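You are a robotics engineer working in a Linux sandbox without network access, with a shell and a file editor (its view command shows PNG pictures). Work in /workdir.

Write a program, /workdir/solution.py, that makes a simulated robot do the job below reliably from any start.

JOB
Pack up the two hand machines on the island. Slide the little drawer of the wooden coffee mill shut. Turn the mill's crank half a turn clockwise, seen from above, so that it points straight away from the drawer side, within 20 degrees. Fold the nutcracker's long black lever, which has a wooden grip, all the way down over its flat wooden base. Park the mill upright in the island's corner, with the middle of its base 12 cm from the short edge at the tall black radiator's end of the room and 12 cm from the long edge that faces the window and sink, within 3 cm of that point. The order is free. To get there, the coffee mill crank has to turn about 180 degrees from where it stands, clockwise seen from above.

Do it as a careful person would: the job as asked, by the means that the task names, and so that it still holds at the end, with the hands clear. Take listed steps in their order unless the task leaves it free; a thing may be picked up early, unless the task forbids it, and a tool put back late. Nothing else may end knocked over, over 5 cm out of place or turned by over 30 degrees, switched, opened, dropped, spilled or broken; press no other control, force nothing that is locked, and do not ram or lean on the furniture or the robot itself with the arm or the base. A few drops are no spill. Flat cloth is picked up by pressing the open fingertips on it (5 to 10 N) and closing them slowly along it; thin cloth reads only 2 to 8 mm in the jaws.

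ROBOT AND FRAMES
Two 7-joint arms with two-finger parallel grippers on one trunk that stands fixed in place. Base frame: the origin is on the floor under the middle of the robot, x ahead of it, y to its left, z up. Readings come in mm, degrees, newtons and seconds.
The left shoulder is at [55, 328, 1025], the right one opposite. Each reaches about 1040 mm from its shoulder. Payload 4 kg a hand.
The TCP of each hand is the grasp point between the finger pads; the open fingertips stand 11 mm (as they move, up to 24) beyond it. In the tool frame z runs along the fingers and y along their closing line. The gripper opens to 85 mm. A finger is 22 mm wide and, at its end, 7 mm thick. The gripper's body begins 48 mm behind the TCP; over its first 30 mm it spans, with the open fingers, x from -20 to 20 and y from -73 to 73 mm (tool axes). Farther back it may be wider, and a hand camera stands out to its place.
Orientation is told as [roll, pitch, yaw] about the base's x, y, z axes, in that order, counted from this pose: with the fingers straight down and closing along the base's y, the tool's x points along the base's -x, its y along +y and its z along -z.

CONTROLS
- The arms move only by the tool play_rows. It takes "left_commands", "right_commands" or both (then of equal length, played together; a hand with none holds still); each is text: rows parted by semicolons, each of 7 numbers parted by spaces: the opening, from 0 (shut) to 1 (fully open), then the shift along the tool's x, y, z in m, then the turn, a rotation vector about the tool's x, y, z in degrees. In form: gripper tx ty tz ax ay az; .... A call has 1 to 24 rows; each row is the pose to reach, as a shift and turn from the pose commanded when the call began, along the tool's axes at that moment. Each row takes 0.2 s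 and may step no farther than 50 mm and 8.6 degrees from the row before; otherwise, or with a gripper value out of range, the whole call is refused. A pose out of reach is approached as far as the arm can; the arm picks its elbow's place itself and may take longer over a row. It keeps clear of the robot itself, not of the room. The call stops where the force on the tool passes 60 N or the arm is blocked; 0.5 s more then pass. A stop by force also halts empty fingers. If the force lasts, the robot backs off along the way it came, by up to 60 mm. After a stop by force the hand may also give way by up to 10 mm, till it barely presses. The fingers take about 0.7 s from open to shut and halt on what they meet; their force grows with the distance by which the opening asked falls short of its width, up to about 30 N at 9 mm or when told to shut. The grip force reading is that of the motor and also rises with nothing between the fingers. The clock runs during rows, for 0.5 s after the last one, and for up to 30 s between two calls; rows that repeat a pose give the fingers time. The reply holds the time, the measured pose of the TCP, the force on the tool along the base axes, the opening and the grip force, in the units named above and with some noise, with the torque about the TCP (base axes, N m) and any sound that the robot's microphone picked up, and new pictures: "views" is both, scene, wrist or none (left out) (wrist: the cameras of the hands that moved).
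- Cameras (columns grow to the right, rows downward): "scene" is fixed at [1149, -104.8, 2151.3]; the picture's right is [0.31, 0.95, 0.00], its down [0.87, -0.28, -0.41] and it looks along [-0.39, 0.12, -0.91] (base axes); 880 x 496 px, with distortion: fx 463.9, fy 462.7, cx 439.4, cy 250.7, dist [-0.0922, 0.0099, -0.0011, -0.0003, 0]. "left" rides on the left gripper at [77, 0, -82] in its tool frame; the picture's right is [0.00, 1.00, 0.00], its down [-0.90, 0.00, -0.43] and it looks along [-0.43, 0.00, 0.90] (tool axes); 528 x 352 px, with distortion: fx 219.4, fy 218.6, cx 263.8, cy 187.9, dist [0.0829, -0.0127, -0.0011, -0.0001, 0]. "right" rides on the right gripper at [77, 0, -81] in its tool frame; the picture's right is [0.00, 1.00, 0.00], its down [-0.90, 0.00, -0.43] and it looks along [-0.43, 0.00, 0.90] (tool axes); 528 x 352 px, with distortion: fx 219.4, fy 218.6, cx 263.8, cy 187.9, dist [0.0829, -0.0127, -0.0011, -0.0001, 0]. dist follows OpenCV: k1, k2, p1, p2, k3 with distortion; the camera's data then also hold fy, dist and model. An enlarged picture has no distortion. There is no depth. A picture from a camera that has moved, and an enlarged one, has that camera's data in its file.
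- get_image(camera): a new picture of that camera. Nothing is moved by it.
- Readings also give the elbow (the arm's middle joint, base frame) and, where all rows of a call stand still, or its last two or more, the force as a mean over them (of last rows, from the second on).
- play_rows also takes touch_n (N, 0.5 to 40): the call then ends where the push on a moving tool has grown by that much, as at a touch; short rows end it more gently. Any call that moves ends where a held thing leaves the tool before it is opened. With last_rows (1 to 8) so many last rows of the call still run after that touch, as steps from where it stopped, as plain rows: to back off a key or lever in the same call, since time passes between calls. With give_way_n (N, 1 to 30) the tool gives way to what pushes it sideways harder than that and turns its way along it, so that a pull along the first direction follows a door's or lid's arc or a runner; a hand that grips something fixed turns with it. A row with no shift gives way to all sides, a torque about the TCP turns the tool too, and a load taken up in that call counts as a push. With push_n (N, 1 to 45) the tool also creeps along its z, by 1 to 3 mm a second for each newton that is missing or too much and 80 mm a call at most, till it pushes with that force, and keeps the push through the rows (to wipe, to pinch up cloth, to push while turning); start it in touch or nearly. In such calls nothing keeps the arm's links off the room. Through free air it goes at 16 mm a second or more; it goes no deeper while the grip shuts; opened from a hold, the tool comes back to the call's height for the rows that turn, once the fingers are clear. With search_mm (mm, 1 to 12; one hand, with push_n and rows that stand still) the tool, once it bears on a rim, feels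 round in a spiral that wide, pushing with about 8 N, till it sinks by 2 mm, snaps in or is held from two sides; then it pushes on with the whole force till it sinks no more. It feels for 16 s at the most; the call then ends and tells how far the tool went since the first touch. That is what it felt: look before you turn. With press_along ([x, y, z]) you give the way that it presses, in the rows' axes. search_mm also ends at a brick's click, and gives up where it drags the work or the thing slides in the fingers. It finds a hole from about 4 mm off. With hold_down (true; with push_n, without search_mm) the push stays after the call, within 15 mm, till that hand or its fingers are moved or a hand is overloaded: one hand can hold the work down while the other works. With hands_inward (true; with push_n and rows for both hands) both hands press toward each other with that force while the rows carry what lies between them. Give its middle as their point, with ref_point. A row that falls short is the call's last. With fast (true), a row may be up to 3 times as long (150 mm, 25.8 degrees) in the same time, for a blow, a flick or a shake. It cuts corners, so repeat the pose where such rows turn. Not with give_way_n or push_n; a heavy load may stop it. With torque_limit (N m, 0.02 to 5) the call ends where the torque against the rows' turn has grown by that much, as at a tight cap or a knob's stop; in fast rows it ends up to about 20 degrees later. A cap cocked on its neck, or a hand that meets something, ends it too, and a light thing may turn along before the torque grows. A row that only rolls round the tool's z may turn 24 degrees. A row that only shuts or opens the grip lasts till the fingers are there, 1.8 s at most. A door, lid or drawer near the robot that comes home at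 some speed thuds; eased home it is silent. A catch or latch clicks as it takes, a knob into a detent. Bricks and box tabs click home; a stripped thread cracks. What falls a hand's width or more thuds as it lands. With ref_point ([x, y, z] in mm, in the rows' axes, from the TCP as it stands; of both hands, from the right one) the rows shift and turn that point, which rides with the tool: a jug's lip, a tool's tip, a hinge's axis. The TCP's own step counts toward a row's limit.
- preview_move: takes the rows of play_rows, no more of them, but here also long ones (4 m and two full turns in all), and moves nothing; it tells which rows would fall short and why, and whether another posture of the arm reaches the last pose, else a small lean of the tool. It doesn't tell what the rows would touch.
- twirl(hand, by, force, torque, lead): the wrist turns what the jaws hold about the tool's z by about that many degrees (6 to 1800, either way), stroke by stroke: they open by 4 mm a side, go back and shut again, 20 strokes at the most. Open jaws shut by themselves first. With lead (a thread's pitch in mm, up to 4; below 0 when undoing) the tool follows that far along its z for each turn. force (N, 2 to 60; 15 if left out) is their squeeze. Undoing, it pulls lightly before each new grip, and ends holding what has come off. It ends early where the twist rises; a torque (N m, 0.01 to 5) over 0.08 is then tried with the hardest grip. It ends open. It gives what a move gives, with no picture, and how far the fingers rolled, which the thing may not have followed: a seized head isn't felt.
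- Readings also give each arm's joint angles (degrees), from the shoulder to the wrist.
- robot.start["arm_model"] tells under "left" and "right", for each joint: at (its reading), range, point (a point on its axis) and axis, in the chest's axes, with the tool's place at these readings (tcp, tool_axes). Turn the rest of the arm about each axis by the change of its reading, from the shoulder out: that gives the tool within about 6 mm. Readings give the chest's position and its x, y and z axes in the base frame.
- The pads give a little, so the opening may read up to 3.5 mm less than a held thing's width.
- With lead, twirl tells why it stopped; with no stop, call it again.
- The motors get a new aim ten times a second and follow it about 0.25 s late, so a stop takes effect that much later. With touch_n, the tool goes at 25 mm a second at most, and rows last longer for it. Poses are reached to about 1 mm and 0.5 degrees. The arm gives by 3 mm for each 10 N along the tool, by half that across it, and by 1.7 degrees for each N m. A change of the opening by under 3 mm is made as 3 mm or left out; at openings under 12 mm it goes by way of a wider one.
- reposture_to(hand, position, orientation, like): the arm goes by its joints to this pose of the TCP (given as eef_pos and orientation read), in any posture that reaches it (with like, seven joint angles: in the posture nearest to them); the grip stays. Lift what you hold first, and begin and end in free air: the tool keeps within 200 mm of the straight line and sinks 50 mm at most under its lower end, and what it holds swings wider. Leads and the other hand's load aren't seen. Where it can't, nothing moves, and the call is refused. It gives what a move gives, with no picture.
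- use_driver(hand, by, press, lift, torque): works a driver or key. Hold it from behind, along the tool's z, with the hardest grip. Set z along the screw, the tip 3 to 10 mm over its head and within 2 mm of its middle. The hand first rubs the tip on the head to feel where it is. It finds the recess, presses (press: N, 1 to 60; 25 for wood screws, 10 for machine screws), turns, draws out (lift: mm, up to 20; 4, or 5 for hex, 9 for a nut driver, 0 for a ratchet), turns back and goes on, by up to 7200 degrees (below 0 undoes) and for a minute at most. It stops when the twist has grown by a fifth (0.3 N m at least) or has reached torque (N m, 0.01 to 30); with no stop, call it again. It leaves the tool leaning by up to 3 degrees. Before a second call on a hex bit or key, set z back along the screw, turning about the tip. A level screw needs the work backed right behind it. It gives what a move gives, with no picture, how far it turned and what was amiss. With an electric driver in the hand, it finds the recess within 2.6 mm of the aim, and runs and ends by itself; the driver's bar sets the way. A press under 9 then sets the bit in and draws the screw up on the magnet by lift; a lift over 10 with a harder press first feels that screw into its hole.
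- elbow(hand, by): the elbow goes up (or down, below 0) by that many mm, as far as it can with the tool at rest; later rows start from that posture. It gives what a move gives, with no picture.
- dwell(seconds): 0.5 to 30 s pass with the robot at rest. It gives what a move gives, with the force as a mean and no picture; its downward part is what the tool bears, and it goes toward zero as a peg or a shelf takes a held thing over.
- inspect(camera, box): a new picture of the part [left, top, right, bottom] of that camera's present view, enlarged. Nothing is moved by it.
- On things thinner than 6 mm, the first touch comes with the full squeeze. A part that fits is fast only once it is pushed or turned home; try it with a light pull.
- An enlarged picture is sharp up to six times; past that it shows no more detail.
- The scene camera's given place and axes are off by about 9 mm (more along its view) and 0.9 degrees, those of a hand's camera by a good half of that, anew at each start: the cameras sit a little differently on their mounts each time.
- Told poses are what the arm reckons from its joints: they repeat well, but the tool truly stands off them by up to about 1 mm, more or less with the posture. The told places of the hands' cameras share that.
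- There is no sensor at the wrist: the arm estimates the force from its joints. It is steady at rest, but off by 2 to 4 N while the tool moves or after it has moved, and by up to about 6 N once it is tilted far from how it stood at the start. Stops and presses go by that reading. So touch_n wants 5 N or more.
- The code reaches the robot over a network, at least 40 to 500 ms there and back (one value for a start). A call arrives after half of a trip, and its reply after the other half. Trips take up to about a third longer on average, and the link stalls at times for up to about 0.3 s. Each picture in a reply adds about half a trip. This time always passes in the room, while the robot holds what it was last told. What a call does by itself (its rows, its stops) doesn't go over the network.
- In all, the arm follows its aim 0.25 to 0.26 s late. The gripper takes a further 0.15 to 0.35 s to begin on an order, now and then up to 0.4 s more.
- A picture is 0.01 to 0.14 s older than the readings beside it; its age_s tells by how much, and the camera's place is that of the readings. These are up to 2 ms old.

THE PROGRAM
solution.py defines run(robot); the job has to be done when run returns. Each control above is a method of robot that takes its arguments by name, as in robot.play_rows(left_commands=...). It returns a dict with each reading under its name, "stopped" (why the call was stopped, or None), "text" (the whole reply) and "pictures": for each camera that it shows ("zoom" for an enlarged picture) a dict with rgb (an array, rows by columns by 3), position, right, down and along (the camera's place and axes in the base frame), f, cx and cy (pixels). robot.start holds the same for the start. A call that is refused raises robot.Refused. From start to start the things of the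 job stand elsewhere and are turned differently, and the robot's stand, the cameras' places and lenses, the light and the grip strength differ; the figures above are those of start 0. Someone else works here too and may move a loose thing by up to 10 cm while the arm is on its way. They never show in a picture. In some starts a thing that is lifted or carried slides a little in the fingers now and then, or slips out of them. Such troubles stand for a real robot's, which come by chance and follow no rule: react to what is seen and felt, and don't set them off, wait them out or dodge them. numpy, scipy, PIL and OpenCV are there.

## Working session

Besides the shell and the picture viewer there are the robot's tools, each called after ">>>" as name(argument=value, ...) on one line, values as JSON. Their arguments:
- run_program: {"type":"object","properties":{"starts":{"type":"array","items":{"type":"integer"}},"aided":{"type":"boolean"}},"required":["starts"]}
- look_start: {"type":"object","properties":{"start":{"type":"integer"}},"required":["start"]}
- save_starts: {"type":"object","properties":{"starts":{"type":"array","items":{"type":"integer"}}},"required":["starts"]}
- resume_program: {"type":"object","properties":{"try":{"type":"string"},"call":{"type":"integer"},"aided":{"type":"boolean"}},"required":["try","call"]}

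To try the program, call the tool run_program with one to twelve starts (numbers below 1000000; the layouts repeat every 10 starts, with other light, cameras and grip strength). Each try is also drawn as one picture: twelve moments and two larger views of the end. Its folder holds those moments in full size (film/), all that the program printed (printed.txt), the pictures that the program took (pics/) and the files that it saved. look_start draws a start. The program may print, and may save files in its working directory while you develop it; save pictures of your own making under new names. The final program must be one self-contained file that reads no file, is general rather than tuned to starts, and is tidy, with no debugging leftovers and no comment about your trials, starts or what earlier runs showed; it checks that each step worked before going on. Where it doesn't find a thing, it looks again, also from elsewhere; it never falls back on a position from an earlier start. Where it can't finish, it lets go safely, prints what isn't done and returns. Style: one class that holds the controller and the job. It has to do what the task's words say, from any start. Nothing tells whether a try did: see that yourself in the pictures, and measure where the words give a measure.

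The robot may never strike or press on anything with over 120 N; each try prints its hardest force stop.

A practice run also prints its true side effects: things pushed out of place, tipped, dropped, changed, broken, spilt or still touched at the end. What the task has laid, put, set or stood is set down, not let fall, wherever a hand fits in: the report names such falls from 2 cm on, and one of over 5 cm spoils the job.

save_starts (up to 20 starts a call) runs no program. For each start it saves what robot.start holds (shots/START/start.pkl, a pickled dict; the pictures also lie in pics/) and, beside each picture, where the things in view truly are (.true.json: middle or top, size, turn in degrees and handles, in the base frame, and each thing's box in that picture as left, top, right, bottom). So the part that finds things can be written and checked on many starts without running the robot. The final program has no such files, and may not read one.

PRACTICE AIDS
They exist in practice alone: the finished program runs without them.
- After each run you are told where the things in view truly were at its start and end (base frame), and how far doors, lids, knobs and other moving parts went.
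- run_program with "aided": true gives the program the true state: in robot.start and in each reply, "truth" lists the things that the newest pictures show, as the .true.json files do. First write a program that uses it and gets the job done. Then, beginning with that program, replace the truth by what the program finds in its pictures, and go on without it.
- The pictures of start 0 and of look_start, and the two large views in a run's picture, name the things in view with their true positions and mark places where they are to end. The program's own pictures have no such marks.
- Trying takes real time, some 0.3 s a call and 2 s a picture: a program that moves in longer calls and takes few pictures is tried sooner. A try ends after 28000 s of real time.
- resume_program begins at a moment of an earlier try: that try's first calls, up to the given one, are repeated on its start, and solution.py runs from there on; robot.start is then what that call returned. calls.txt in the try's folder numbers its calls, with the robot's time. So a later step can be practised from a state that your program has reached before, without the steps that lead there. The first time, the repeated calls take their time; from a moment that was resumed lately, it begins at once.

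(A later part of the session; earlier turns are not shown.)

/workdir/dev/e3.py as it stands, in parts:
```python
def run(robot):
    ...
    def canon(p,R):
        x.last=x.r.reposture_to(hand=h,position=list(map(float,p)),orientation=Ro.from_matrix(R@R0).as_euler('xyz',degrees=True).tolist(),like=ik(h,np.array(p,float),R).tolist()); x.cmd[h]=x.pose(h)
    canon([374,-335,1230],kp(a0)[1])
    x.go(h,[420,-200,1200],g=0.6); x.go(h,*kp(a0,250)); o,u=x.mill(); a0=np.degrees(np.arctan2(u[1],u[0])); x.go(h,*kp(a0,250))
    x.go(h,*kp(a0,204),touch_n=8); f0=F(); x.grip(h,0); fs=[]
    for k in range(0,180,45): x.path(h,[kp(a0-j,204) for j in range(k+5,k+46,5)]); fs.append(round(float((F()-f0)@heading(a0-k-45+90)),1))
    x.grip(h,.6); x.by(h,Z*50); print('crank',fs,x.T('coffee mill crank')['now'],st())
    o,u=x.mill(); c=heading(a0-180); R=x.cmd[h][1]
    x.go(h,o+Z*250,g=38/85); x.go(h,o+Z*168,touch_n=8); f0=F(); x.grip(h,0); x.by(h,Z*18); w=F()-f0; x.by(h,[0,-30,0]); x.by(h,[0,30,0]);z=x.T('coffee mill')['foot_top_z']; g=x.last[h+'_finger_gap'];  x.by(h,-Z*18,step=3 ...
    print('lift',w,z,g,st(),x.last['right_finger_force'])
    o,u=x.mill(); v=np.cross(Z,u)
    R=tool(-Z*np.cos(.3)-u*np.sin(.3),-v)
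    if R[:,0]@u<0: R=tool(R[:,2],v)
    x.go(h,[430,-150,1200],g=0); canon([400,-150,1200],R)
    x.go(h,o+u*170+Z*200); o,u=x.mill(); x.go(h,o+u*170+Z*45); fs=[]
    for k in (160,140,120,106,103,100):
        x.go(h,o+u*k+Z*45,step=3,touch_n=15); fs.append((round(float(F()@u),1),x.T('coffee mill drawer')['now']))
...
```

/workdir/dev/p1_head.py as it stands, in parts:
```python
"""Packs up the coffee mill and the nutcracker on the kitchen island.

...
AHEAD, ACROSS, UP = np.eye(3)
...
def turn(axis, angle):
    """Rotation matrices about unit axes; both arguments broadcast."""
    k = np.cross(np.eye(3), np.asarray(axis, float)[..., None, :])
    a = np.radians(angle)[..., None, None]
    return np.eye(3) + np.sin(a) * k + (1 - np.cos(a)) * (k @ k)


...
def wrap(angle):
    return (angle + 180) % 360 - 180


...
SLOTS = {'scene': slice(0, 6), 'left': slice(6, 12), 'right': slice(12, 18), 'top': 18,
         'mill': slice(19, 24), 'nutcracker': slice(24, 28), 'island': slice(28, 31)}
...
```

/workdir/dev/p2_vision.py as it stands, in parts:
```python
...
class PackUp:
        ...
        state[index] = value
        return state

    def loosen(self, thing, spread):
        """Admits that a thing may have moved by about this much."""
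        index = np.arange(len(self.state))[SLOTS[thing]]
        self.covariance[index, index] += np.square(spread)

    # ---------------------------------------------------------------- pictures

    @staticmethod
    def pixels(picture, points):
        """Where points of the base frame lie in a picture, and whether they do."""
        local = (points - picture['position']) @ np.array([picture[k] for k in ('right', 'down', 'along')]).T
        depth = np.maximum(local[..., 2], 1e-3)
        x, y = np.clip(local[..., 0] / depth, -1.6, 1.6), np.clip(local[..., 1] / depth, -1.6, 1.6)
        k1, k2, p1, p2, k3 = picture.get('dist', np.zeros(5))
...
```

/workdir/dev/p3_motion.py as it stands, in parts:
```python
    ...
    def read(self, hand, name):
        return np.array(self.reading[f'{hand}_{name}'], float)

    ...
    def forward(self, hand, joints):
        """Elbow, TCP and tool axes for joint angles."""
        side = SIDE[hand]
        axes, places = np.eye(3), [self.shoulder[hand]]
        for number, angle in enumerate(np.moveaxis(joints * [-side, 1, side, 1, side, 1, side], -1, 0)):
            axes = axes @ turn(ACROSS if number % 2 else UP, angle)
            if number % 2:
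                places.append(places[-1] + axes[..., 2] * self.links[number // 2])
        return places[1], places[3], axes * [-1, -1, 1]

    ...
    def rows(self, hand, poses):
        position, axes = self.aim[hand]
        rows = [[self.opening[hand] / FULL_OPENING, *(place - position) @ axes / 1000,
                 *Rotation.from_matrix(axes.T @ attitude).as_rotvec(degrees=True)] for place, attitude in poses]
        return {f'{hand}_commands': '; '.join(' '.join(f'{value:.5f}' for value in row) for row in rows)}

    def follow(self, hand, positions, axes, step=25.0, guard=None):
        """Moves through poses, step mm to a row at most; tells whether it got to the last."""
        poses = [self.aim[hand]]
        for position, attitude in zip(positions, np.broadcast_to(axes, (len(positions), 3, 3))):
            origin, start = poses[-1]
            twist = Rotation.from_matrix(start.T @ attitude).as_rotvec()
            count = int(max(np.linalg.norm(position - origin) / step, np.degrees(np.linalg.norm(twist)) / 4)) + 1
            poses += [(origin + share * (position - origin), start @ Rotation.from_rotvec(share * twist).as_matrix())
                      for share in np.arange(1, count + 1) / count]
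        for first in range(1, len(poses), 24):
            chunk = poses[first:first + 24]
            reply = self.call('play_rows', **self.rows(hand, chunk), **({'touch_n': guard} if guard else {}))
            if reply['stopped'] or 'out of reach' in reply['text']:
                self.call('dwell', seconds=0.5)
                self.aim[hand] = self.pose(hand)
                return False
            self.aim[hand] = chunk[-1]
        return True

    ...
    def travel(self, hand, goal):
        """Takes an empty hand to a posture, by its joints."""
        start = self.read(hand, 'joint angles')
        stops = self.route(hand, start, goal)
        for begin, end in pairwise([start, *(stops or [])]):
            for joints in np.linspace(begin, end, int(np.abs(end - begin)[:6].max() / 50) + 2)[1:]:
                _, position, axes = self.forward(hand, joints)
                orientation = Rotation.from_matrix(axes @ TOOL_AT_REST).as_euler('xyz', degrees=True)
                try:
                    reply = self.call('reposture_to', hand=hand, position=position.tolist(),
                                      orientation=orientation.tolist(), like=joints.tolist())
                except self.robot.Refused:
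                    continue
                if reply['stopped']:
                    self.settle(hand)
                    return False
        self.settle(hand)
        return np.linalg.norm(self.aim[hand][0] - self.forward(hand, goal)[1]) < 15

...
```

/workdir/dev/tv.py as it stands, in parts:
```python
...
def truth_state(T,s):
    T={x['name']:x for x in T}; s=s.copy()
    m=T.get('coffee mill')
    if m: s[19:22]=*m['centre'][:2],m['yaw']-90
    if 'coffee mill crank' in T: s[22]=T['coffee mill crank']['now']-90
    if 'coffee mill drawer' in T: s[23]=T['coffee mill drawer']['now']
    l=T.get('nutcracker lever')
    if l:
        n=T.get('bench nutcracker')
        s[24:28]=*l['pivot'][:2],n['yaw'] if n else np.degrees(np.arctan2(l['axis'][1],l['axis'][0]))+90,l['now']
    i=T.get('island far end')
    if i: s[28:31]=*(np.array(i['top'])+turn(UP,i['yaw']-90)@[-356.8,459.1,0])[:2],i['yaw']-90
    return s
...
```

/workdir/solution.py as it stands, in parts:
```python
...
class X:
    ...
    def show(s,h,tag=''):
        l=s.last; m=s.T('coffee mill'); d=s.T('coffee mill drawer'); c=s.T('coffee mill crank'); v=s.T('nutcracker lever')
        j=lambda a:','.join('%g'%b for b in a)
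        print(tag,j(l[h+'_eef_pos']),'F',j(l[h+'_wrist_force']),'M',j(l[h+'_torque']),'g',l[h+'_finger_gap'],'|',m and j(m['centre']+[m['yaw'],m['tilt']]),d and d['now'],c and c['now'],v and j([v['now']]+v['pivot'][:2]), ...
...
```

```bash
        return plans if all(plans) else None

    def staging_spots(self, state):
        """Free places on the island that are handy for an arm, nearest to the mill's way first."""
        start, goal = self.point('mill', (0, 0, 0), state=state), self.point('island', PARKING_SPOT)
        spots = self.point('island', [(u, v, 0) for u in range(120, 620, 80) for v in range(-120, -820, -85)])
        spots = np.vstack([start, spots[self.gaps(spots + 10 * UP, state, ['mill', 'island']) > 150]])
        reach = np.min([np.linalg.norm((spots - shoulder)[:, :2], axis=1) for shoulder in self.shoulder.values()], 0)
        cost = np.linalg.norm(spots - start, axis=1) + np.linalg.norm(spots - goal, axis=1) + 4 * np.abs(reach - 450).clip(70)
        return spots[np.argsort(cost)[:5]]

    def plan_mill(self, state):
        """The next step with the mill. Crank and drawer are seen to where the arms reach them well."""
        goal = self.point('island', [PARKING_SPOT])

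        def workable(state):
            return self.plan_chores(state) is not None

        def can_finish(state):
            chores = self.plan_chores(state)
            return chores is not None and self.plan_carry(chores[-1].after if chores else state, goal, workable) is not None

        def carry(state):
            return (self.plan_carry(state, goal, lambda state: self.plan_chores(state, 1) is not None)
                    or self.plan_carry(state, self.staging_spots(state), can_finish))

        chores = self.plan_chores(state)
        if 'carry' not in self.left_to_do(state) and chores is not None:
            return chores[0] if chores else None
        plan = self.plan_carry(state, goal, lambda state: self.plan_chores(state, 1) is not None)
        if not plan and chores and can_finish(state):
            plan = chores[0]
        plan = plan or self.plan_carry(state, goal, workable) or self.plan_carry(state, self.staging_spots(state), can_finish)
        now = state[CRANK_AT]
        detours = sorted(range(-75, 256, 15), key=lambda angle: abs(angle - now) + 4 * max(now - angle, angle - 180, 0))
        for angle in detours:
            if not plan and abs(angle - now) > 10 and carry(self.altered(state, CRANK_AT, angle)):
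                plan = self.plan_stroke(CRANK, angle + np.sign(angle - now) * 10, state)
        return plan or (chores[0] if chores else None)

    def next_plan(self):
        left = self.left_to_do(self.state)
        plan = self.plan_stroke(LEVER, HANDLES[LEVER].goal, self.state) if LEVER in left else None
        return plan or (self.plan_mill(self.state) if set(left) - {LEVER} else None)

    # ---------------------------------------------------------------- doing

    def close_in(self, plan):
        """Brings the hand to a plan's first pose, looking on the way; gives the plan as last corrected."""
        hand = plan.hand
        if not self.visit(hand, plan.posture):
            self.failed.add(plan.name)
            return None
        if not self.look(plan.thing, hand):
            self.find([plan.thing])
            return None
        newer = plan.again()
        if not newer or np.linalg.norm(newer.positions[0] - plan.positions[0]) > 30:
            return None
        plan = newer
        self.grip(hand, plan.opening)
        if not self.reachable(hand, np.vstack([plan.entry, plan.stand_off, plan.positions]), plan.axes[[0, 0, *range(len(plan.axes))]]):
            self.failed.add(plan.name)
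            return None
        if not self.follow(hand, [plan.entry, plan.stand_off], plan.axes[0], guard=10):
            return None
        self.settle(hand)
        self.look(plan.thing, hand, thorough=False)
        newer = plan.again()
        if not newer or np.linalg.norm(newer.positions[0] - plan.positions[0]) > 12:
            return None
        if not self.follow(hand, [newer.stand_off, newer.positions[0]], newer.axes[0], guard=8):
            self.failed.add(plan.name)
            return None
        return newer

    def take_hold(self, plan):
        held = abs(self.grip(plan.hand, 0) - plan.width) < 4.5
        if not held:
            self.failed.add(plan.name)
        return held

    def progress(self, plan):
        """Which of a plan's poses the hand is nearest to."""
        position, axes = self.pose(plan.hand)
        return int(np.argmin(np.linalg.norm(plan.positions - position, axis=1) + 50 * np.linalg.norm(plan.axes - axes, axis=(1, 2))))

    def swing(self, plan):
        """Turns the crank or the lever by its handle; the lever is eased onto its stop."""
        hand, link = plan.hand, plan.name[0]
        index = HANDLES[link].index
        if not self.take_hold(plan):
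            return
        settings = np.linspace(self.state[index], plan.after[index], len(plan.positions))
        landing = link == LEVER and settings[-1] < 1
        count = len(settings) - landing
        arrived = self.follow(hand, plan.positions[:count], plan.axes[:count], guard=14)
        if arrived and landing:
            axes, pivot = self.frames('nutcracker', self.state)[LEVER]
            beyond = turn(axes[:, 1], 3.0)
            self.follow(hand, [plan.positions[-1], pivot + beyond @ (plan.positions[-1] - pivot)],
                        [plan.axes[-1], beyond @ plan.axes[-1]], step=2.0, guard=9)
        self.state[index] = settings[self.progress(plan)]
        self.loosen(plan.thing, [3, 3, 1.5, 5, 0.5] if link == CRANK else [4, 4, 1.5, 1.5])

    def push(self, plan):
        """Slides the drawer in and eases it home."""
        hand, home = plan.hand, plan.positions[-2]
        if self.follow(hand, [home + 18 * unit(plan.positions[0] - home)], plan.axes[0], guard=15):
            self.follow(hand, [home], plan.axes[0], step=1.5, guard=15)
        outward = unit(plan.positions[0] - home)
        self.state[DRAWER_AT] = np.clip((self.pose(hand)[0] - home) @ outward - 6, 0, self.state[DRAWER_AT])
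        self.loosen('mill', [3, 3, 1.5, 1, 3])
        self.follow(hand, [self.aim[hand][0] + 26 * outward], plan.axes[0])

    def carry(self, plan):
        """Lifts the mill just clear of the top, carries it as far as it stays in the fingers, and sets it down."""
        hand = plan.hand
        if not self.take_hold(plan):
            return
        height, load = self.pose(hand)[0][2], self.read(hand, 'wrist_force')[2]
        lift = (CARRY_HEIGHT + 5) * UP
        self.follow(hand, [plan.positions[0] + lift], plan.axes[0], step=4.0)
        self.call('dwell', seconds=0.5)
        if self.read(hand, 'finger_gap') > HUB_WIDTH - 5 and load - self.read(hand, 'wrist_force')[2] > 8:
            lift[2] += np.clip(height + CARRY_HEIGHT - self.pose(hand)[0][2], -4, 6)
            self.follow(hand, plan.positions + lift, plan.axes, guard=9)
        else:
            self.failed.add(plan.name)
        position, axes = self.aim[hand]
        if self.read(hand, 'finger_gap') > HUB_WIDTH - 5:
            self.follow(hand, [np.array([*position[:2], plan.positions[0][2] - 1])], axes, step=2.0, guard=20)
        position, axes = self.pose(hand)
        change = Rotation.from_matrix(axes @ plan.axes[0].T).as_rotvec(degrees=True)[2]
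        place = position + turn(UP, change) @ (self.point('mill', (0, 0, 0)) - plan.positions[0])
        self.state[SLOTS['mill']][:3] = *place[:2], self.state[SLOTS['mill']][2] + change
        self.loosen('mill', [4, 4, 3, 3, 0.5])

    def withdraw(self, hand, opening):
        """Lets go, and backs the hand out along its fingers and up to a safe height."""
        if opening != self.opening[hand]:
            self.grip(hand, opening)
        self.settle(hand)
        position, axes = self.aim[hand]
        lowest = self.state[SLOTS['top']] + SAFE_HEIGHT + self.hang(axes, FULL_OPENING)
        if position[2] < lowest - 5 or self.clearance(hand, self.inverse(hand, position[None], axes), FULL_OPENING, self.state)[0] < 20:
            way = self.way_to(hand, position, axes, opening, self.state)
            stand_off = position - STAND_OFF * axes[:, 2]
            entry = np.array([*stand_off[:2], max(stand_off[2], lowest)]) if way is None else way[0]
            self.follow(hand, [stand_off], axes, guard=15)
            self.follow(hand, [entry], axes)
        self.grip(hand, FULL_OPENING)
        self.settle(hand)

    def perform(self, plan):
        """Does one planned step and measures what came of it."""
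        ready = self.close_in(plan)
        if ready:
            {CRANK: self.swing, LEVER: self.swing, DRAWER: self.push, 'carry': self.carry}[plan.name[0]](ready)
        self.withdraw(plan.hand, plan.opening if self.opening[plan.hand] < FULL_OPENING else FULL_OPENING)
        if ready and not self.look(plan.thing, plan.hand):
            self.find([plan.thing])

    def step_back_and_check(self):
        """Clears the hands away and measures both machines once more."""
        for hand in SIDE:
            self.park(hand)
        lost = [thing for thing in ('mill', 'nutcracker') if not self.look(thing)]
        if lost:
            self.find(lost)

    def work(self):
        self.survey()
        for _ in range(30):
            plan = self.next_plan()
            if not plan:
                self.step_back_and_check()
                self.failed.clear()
                plan = self.next_plan()
            if not plan:
                break
            self.perform(plan)

    def run(self):
        try:
            self.work()
        except (Stuck, self.robot.Refused) as trouble:
            print('Stopped:', trouble)
        for hand in SIDE:
            self.park(hand)
        names = {LEVER: 'fold the lever', CRANK: 'turn the crank', DRAWER: 'shut the drawer', 'carry': 'park the mill'}
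        left = self.left_to_do(self.state) if len(self.known) == len(MODELS) else names
        print('Not done: ' + ', '.join(names[step] for step in left) if left else 'Both machines are packed up.')


def run(robot):
    PackUp(robot).run()
E
python - <<'E'
s=open('/workdir/dev/p2_vision.py').read()
s=s.replace("\n\nclass PackUp:","\n\nclass Stuck(Exception):\n    \"\"\"The job cannot go on.\"\"\"\n\n\nclass PackUp:",1)
s=s.replace("share=agrees.mean(), count=agrees.sum(),","share=agrees.mean(), count=agrees.sum(), merit=np.sum(agrees - 0.6),")
open('/workdir/dev/p2_vision.py','w').write(s)
E
cat > dev/t4.py <<'E'
# offline planner run: plans are taken to work as drafted
exec(open('/workdir/dev/tv.py').read())
def simulate(J,verbose=True):
    J.known={'island','mill','nutcracker'}; q={h:J.rest[h] for h in SIDE}; out=[]; t=time.time()
    for n in range(14):
        p=J.next_plan()
        if not p: break
        r=J.route(p.hand,q[p.hand],p.posture)
        e=J.ease(J.inverse(p.hand,p.positions,p.axes)).min(); tilt=np.degrees(np.arccos(-p.axes[[0,-1],2,2])).round().astype(int)
        s=p.after; d={LEVER:f'{s[27]:.0f}',CRANK:f'{s[22]:.0f}',DRAWER:'','carry':f'{s[19]:.0f},{s[20]:.0f} dy{s[21]-J.state[21]:.0f}'}[p.name[0]]
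        out.append(f'{p.name[0]}[{p.hand[0]} {d} t{tilt[0]}-{tilt[1]} e{e:.1f} r{r and len(r)}]')
        if not r: J.failed.add(p.name); continue
        J.state=p.after.copy()
        w=J.way_to(p.hand,p.positions[-1],p.axes[-1],p.opening,J.state); q={h:J.rest[h] for h in SIDE}; q[p.hand]=J.inverse(p.hand,w[:1],p.axes[-1])[0]
        if not J.route(p.hand,q[p.hand],J.rest[p.hand]): out.append('NOPARK')
    return J.left_to_do(J.state),out,time.time()-t
if __name__=='__main__':
  for i in map(int,sys.argv[1:]):
    J,d,T=load(i); J.state=T; left,out,t=simulate(J); print(i,left,' '.join(out),f'{t:.0f}s',flush=True)
E
export OMP_NUM_THREADS=1 OPENBLAS_NUM_THREADS=1; (timeout 500 python dev/t4.py 0 1 2 3 7 > /tmp/a.txt 2>&1 & timeout 500 python dev/t4.py 4 5 6 9 8 > /tmp/b.txt 2>&1; wait); cat /tmp/a.txt /tmp/b.txt
```

```text
0 [] lever[l 24 t54-102 e0.5 r1] lever[r 0 t38-61 e1.0 r1] carry[r 510,-218 dy0 t0-0 e1.0 r2] crank[r 183 t10-10 e1.0 r1] drawer[r  t17-17 e1.0 r1] 3s
1 [] lever[l 24 t75-95 e1.0 r1] lever[l 0 t6-30 e1.0 r2] carry[l 560,-218 dy0 t52-52 e1.0 r2] crank[r 183 t10-10 e0.7 r1] drawer[r  t17-17 e1.0 r1] 7s
2 [] lever[l 47 t63-89 e1.0 r1] lever[l 12 t41-74 e1.0 r1] lever[l 0 t8-20 e1.0 r2] crank[r 112 t30-30 e1.0 r1] crank[r 183 t30-30 e1.0 r1] carry[r 510,-218 dy30 t25-25 e1.0 r1] drawer[r  t17-17 e1.0 r1] 3s
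3 [] lever[r 35 t25-64 e1.0 r1] lever[r 0 t18-52 e1.0 r1] carry[r 243,-550 dy15 t12-12 e0.5 r1] crank[r 183 t0-0 e0.4 r1] drawer[r  t17-17 e1.0 r1] 2s
7 [] lever[l 24 t59-95 e0.3 r1] lever[l 0 t16-40 e0.9 r1] crank[r 59 t50-50 e1.0 r1] carry[r 510,-218 dy0 t52-52 e0.9 r2] crank[r 183 t10-10 e1.0 r1] drawer[r  t17-17 e1.0 r1] 4s
4 [] lever[l 12 t80-88 e1.0 r1] lever[l 0 t2-10 e1.0 r2] crank[r 112 t20-20 e1.0 r1] crank[r 183 t20-20 e1.0 r1] carry[r 510,-268 dy0 t12-12 e1.0 r1] drawer[r  t17-17 e1.0 r1] 16s
5 [] lever[l 12 t80-88 e0.9 r1] lever[l 0 t2-10 e1.0 r2] carry[r 510,-218 dy0 t0-0 e1.0 r1] crank[r 183 t10-10 e1.0 r1] drawer[r  t0-0 e1.0 r1] 3s
6 [] lever[l 12 t86-75 e1.0 r1] lever[l 0 t30-31 e0.9 r1] crank[l 130 t20-20 e1.0 r1] carry[r 482,490 dy0 t64-64 e1.0 r1] crank[l 183 t10-10 e1.0 r1] drawer[r  t47-47 e1.0 r1] 14s
9 [] lever[l 12 t52-82 e1.0 r1] lever[l 0 t30-31 e1.0 r2] carry[l 482,590 dy0 t0-0 e1.0 r1] crank[l 183 t10-10 e1.0 r1] drawer[l  t17-17 e1.0 r1] 3s
8 [] lever[r 24 t115-65 e1.0 r1] lever[r 12 t61-51 e0.8 r2] lever[r 0 t59-48 e0.8 r1] carry[r 555,-84 dy-75 t0-0 e1.0 r2] crank[r 148 t20-20 e1.0 r1] crank[r 183 t20-20 e1.0 r1] carry[l 970,359 dy-30 t52-52 e0.6 r1] drawer[l  t30-30 e1.0 r1] 45s
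```

```bash
cd /workdir; cat > dev/hook.py <<'E'


# ======== dev hook
import pickle, time, traceback
np.set_printoptions(precision=1,suppress=True,linewidth=200)
def truth_state(T,s):
    T={x['name']:x for x in T}; s=s.copy(); s[19:]=np.nan
    m=T.get('coffee mill')
    if m: s[19:22]=*m['centre'][:2],m['yaw']-90
    if 'coffee mill crank' in T: s[22]=T['coffee mill crank']['now']-90
    if 'coffee mill drawer' in T: s[23]=T['coffee mill drawer']['now']
    l=T.get('nutcracker lever')
    if l: s[24:28]=*l['pivot'][:2],np.degrees(np.arctan2(l['axis'][1],l['axis'][0]))+90,l['now']
    i=T.get('island far end')
    if i: s[28:31]=*(np.array(i['top'])+turn(UP,i['yaw']-90)@[-356.8,459.1,0])[:2],i['yaw']-90
    return s
class Dev(PackUp):
    def __init__(s,robot):
        s.f=open('log.txt','w'); s.shots=[]; s.T=np.full(31,np.nan); s.brief=[]; s.tilt=0; super().__init__(robot); s.note(robot.start); s.T0=s.T.copy()
    def note(s,r):
        if r.get('truth'):
            t=truth_state(r['truth'],s.state); s.T=np.where(np.isnan(t),s.T,t)
            for x in r['truth']:
                if x['name']=='coffee mill': s.tilt=max(s.tilt,x['tilt']); s.mz=(x['tilt'],x['foot_top_z'][0])
    def log(s,*a): print('%.0f'%s.reading['time_s'],*a,file=s.f,flush=True)
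    def err(s,th):
        d=s.state-s.T; d[[21,22,26,30]]=wrap(d[[21,22,26,30]]); return d[SLOTS[th]]
    def call(s,c,**k):
        try: r=super().call(c,**k)
        except s.robot.Refused as e: s.log('REFUSED',c,str(e)[:300]); s.brief.append('REF'); raise
        before=s.T.copy(); s.note(r)
        if c in('play_rows','reposture_to'):
            h=k.get('hand') or ('left' if 'left_commands' in k else 'right')
            s.log('  ',c[:4],h[0],s.read(h,'eef_pos'),'F',s.read(h,'wrist_force'),'g',s.read(h,'finger_gap'),'q',s.read(h,'joint angles').round().astype(int),'T',s.T[19:28],getattr(s,'mz',''),r['stopped'] or '',r.get('heard') or '',[l for l in r['text'].split('\n') if 'reach' in l] or '')
            if r['stopped']: s.brief.append('!')
            if r.get('heard'): s.brief.append(str(r['heard']))
        return r
    def reachable(s,h,p,a):
        ok=super().reachable(h,p,a)
        if not ok:
            k=np.unique(np.linspace(0,len(p)-1,24).round().astype(int)); s.log('PREVIEW',s.robot.preview_move(**s.rows(h,zip(p[k],a[k])))['text'][:600]); s.brief.append('PREV')
        return ok
    def measure(s,th,cam):
        s.fits=[]; ok=super().measure(th,cam); s.log(' measure',th,cam,ok,s.fits,'err',s.err(th),'sd',np.sqrt(np.diag(s.covariance))[SLOTS[th]]); return ok
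    def match(s,th,cam,pic,st,reach,all_round=False):
        if reach==0: s.shots.append((th,cam,pic,st.copy(),s.covariance.copy(),{k:v for k,v in s.reading.items() if k not in('pictures','text')},s.T.copy()))
        f=super().match(th,cam,pic,st,reach,all_round); getattr(s,'fits',[]).append(f and '%.2f/%d'%(f.share,f.count)); return f
    def find(s,th): s.log('FIND',th); s.brief.append('FIND'); super().find(th)
    def perform(s,p):
        s.log('PLAN',p.name,p.after[19:28],'from',s.state[19:28],'posture',p.posture); s.brief.append(p.name[0][:2]+p.hand[0].upper()); super().perform(p)
    def close_in(s,p):
        r=super().close_in(p); s.log('close_in',bool(r),'err',s.err(p.thing))
        s.brief.append('(%.0f)'%np.linalg.norm(s.err(p.thing)[:2]) if r else 'x'); return r
def run(robot):
    J=Dev(robot); t=time.process_time()
    try: J.run()
    except Exception: traceback.print_exc(file=J.f); print(traceback.format_exc()[-700:])
    T=J.T; goal=np.array([*T[28:30],0])+turn(UP,T[30])@[117,-119,0]
    print(' '.join(J.brief)); print('off %.0f crank %.0f drawer %.1f lever %.1f nut moved %.0f tilt %d cpu %.0f'%(np.linalg.norm(T[19:21]-goal[:2]),T[22],T[23],T[27],np.linalg.norm(T[24:26]-J.T0[24:26]),J.tilt,time.process_time()-t))
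    pickle.dump(J.shots,open('shots.pkl','wb'))
E
cat > dev/build.sh <<'E'
cd /workdir; cat dev/p1_head.py dev/p2_vision.py dev/p3_motion.py dev/p4_job.py > solution.py
[ "$1" = hook ] && cat dev/hook.py >> solution.py
python -m py_compile solution.py; rm -rf __pycache__; wc -l solution.py
E
sh dev/build.sh hook
```

```text
1341 solution.py
```

>>> run_program(starts=[0,7], aided=true)

```text
start 0: the program ran to its end; ended at 583 s after 334 calls; force stops 0; side effects: none; picture: runs/012_start0/film.png
truly, at the start (base frame, mm): coffee mill drawer middle [499.0, -16.0, 945.0], slid to 50.0 (shut 0.0, open 70.0); coffee mill crank middle [507.0, -28.0, 1098.0], turned to 90.0 degrees (shut 0.0, open 360.0); nutcracker lever middle [884.0, 49.0, 1112.0], turned to 74.9 degrees (shut 75.0, open 0.0); coffee mill middle [540.0, -78.0, 985.0], turned -146.0 degrees; island far end top [850.0, 20.0, 910.0], turned -180.0 degrees; front right hob knob middle [497.0, 535.0, 928.0], turned to 0.0 degrees (shut 0.0, open 150.0); rear right hob knob middle [497.0, 605.0, 928.0], turned to 0.0 degrees (shut 0.0, open 150.0); front right burner cap middle [640.0, 525.0, 941.0], turned 180.0 degrees; front left hob knob middle [497.0, 675.0, 928.0], turned to 0.0 degrees (shut 0.0, open 150.0)
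truly, at the end (base frame, mm): coffee mill drawer middle [497.0, -197.0, 945.0], slid to 0.0 (shut 0.0, open 70.0); coffee mill crank middle [542.0, -269.0, 1098.0], turned to 272.7 degrees (shut 0.0, open 360.0); nutcracker lever middle [774.0, 49.0, 967.0], turned to -0.0 degrees (shut 75.0, open 0.0); coffee mill middle [511.0, -217.0, 985.0], turned -146.0 degrees; island far end top [850.0, 20.0, 910.0], turned -180.0 degrees
truly, parts that move: coffee mill drawer slides from 0 (shut) to 70 (open) mm: 50 at the start, -0 to 50 on the way, 0 at the end; coffee mill crank turns from 0 (shut) to 360 (open) degrees: 90 at the start, 89.9 to 272.7 on the way, 272.7 at the end; nutcracker lever turns from 75 (shut) to 0 (open) degrees: 74.9 at the start, -0 to 75 on the way, -0 at the end; front right hob knob turns from 0 (shut) to 150 (open) degrees: 0 at the start, 0 to 0 on the way, 0 at the end; rear right hob knob turns from 0 (shut) to 150 (open) degrees: 0 at the start, 0 to 0 on the way, 0 at the end; front left hob knob turns from 0 (shut) to 150 (open) degrees: 0 at the start, 0 to 0 on the way, 0 at the end
Both machines are packed up.
leL x leL x leL (2) leR (1) ! caR (0) crR PREV x crR PREV x crR PREV x crR PREV x crR PREV x crR PREV x crR PREV x crR PREV x crR PREV x crR PREV x crR PREV x crR PREV x crR PREV x crR PREV x crR PREV x crR PREV x crR PREV x crR (1) drR (1)
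off 3 crank 183 drawer 0.0 lever -0.0 nut moved 0 tilt 0 cpu 109

start 7: the program ran to its end; ended at 1607 s after 760 calls; force stops 0; side effects: none; picture: runs/012_start7/film.png
truly, at the start (base frame, mm): coffee mill drawer middle [765.0, -14.0, 945.0], slid to 50.0 (shut 0.0, open 70.0); coffee mill crank middle [773.0, -26.0, 1098.0], turned to 90.0 degrees (shut 0.0, open 360.0); nutcracker lever middle [884.0, 106.0, 1112.0], turned to 74.9 degrees (shut 75.0, open 0.0); coffee mill middle [808.0, -75.0, 985.0], turned -145.0 degrees; island far end top [850.0, 20.0, 910.0], turned -180.0 degrees; front right hob knob middle [497.0, 535.0, 928.0], turned to 0.0 degrees (shut 0.0, open 150.0); rear right hob knob middle [497.0, 605.0, 928.0], turned to 0.0 degrees (shut 0.0, open 150.0); front right burner cap middle [640.0, 525.0, 941.0], turned 180.0 degrees; front left hob knob middle [497.0, 675.0, 928.0], turned to 0.0 degrees (shut 0.0, open 150.0)
truly, at the end (base frame, mm): coffee mill drawer middle [584.0, -76.0, 945.0], slid to 48.3 (shut 0.0, open 70.0); coffee mill crank middle [676.0, -99.0, 1098.0], turned to 179.6 degrees (shut 0.0, open 360.0); nutcracker lever middle [774.0, 106.0, 967.0], turned to -0.0 degrees (shut 75.0, open 0.0); coffee mill middle [628.0, -135.0, 985.0], turned -144.0 degrees; island far end top [850.0, 20.0, 910.0], turned -180.0 degrees
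truly, parts that move: coffee mill drawer slides from 0 (shut) to 70 (open) mm: 50 at the start, 48.3 to 50.1 on the way, 48.3 at the end; coffee mill crank turns from 0 (shut) to 360 (open) degrees: 90 at the start, 90 to 179.7 on the way, 179.6 at the end; nutcracker lever turns from 75 (shut) to 0 (open) degrees: 74.9 at the start, -0 to 74.9 on the way, -0 at the end; front right hob knob turns from 0 (shut) to 150 (open) degrees: 0 at the start, 0 to 0 on the way, 0 at the end; rear right hob knob turns from 0 (shut) to 150 (open) degrees: 0 at the start, 0 to 0 on the way, 0 at the end; front left hob knob turns from 0 (shut) to 150 (open) degrees: 0 at the start, 0 to 0 on the way, 0 at the end
Not done: turn the crank, shut the drawer, park the mill
leL (5) leL (3) ! crR (3) caR (3) ! ! caR (4) ! ! caR (3) ! caR (3) ! caR (3) ! caR (2) ! caR (3) ! ! caR (3) ! caR (2) ! caR (2) ! caR (2) ! caR (2) ! caR (3) ! ! caR (2) ! caR (2) ! caR (2) ! caR (3) ! caR (3) ! ! caR (2) ! ! caR (2) ! caR (3) ! caR (2) ! ! caR (2) ! caR (3) ! ! caR (2) ! caR (2) ! caR (3) !
off 145 crank 90 drawer 48.3 lever -0.0 nut moved 0 tilt 40 cpu 374
```

```bash
cd /workdir; ls dev runs; wc dev/p*.py
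```

```text
dev:
b1.py
b2.py
build.sh
bundle.py
e1.py
e2.py
e3.py
e4.py
fitgeo.py
geo.pkl
hook.py
kin.py
lib0.py
p1_head.py
p2_vision.py
p3_motion.py
p4_job.py
params.json
params2.json
rect.py
t1.py
t2.py
t3.py
t4.py
tv.py

runs:
002_start1
003_start13
004_start0
004_start13
004_start23
004_start6
005_start0
006_start0
007_start0
010_start10
010_start20
010_start30
010_start40
010_start50
010_start60
011_start10
012_start0
012_start7
  143   903  6728 dev/p1_head.py
  435  2915 25321 dev/p2_vision.py
  215  1492 12683 dev/p3_motion.py
  488  3006 27234 dev/p4_job.py
 1281  8316 71966 total
```

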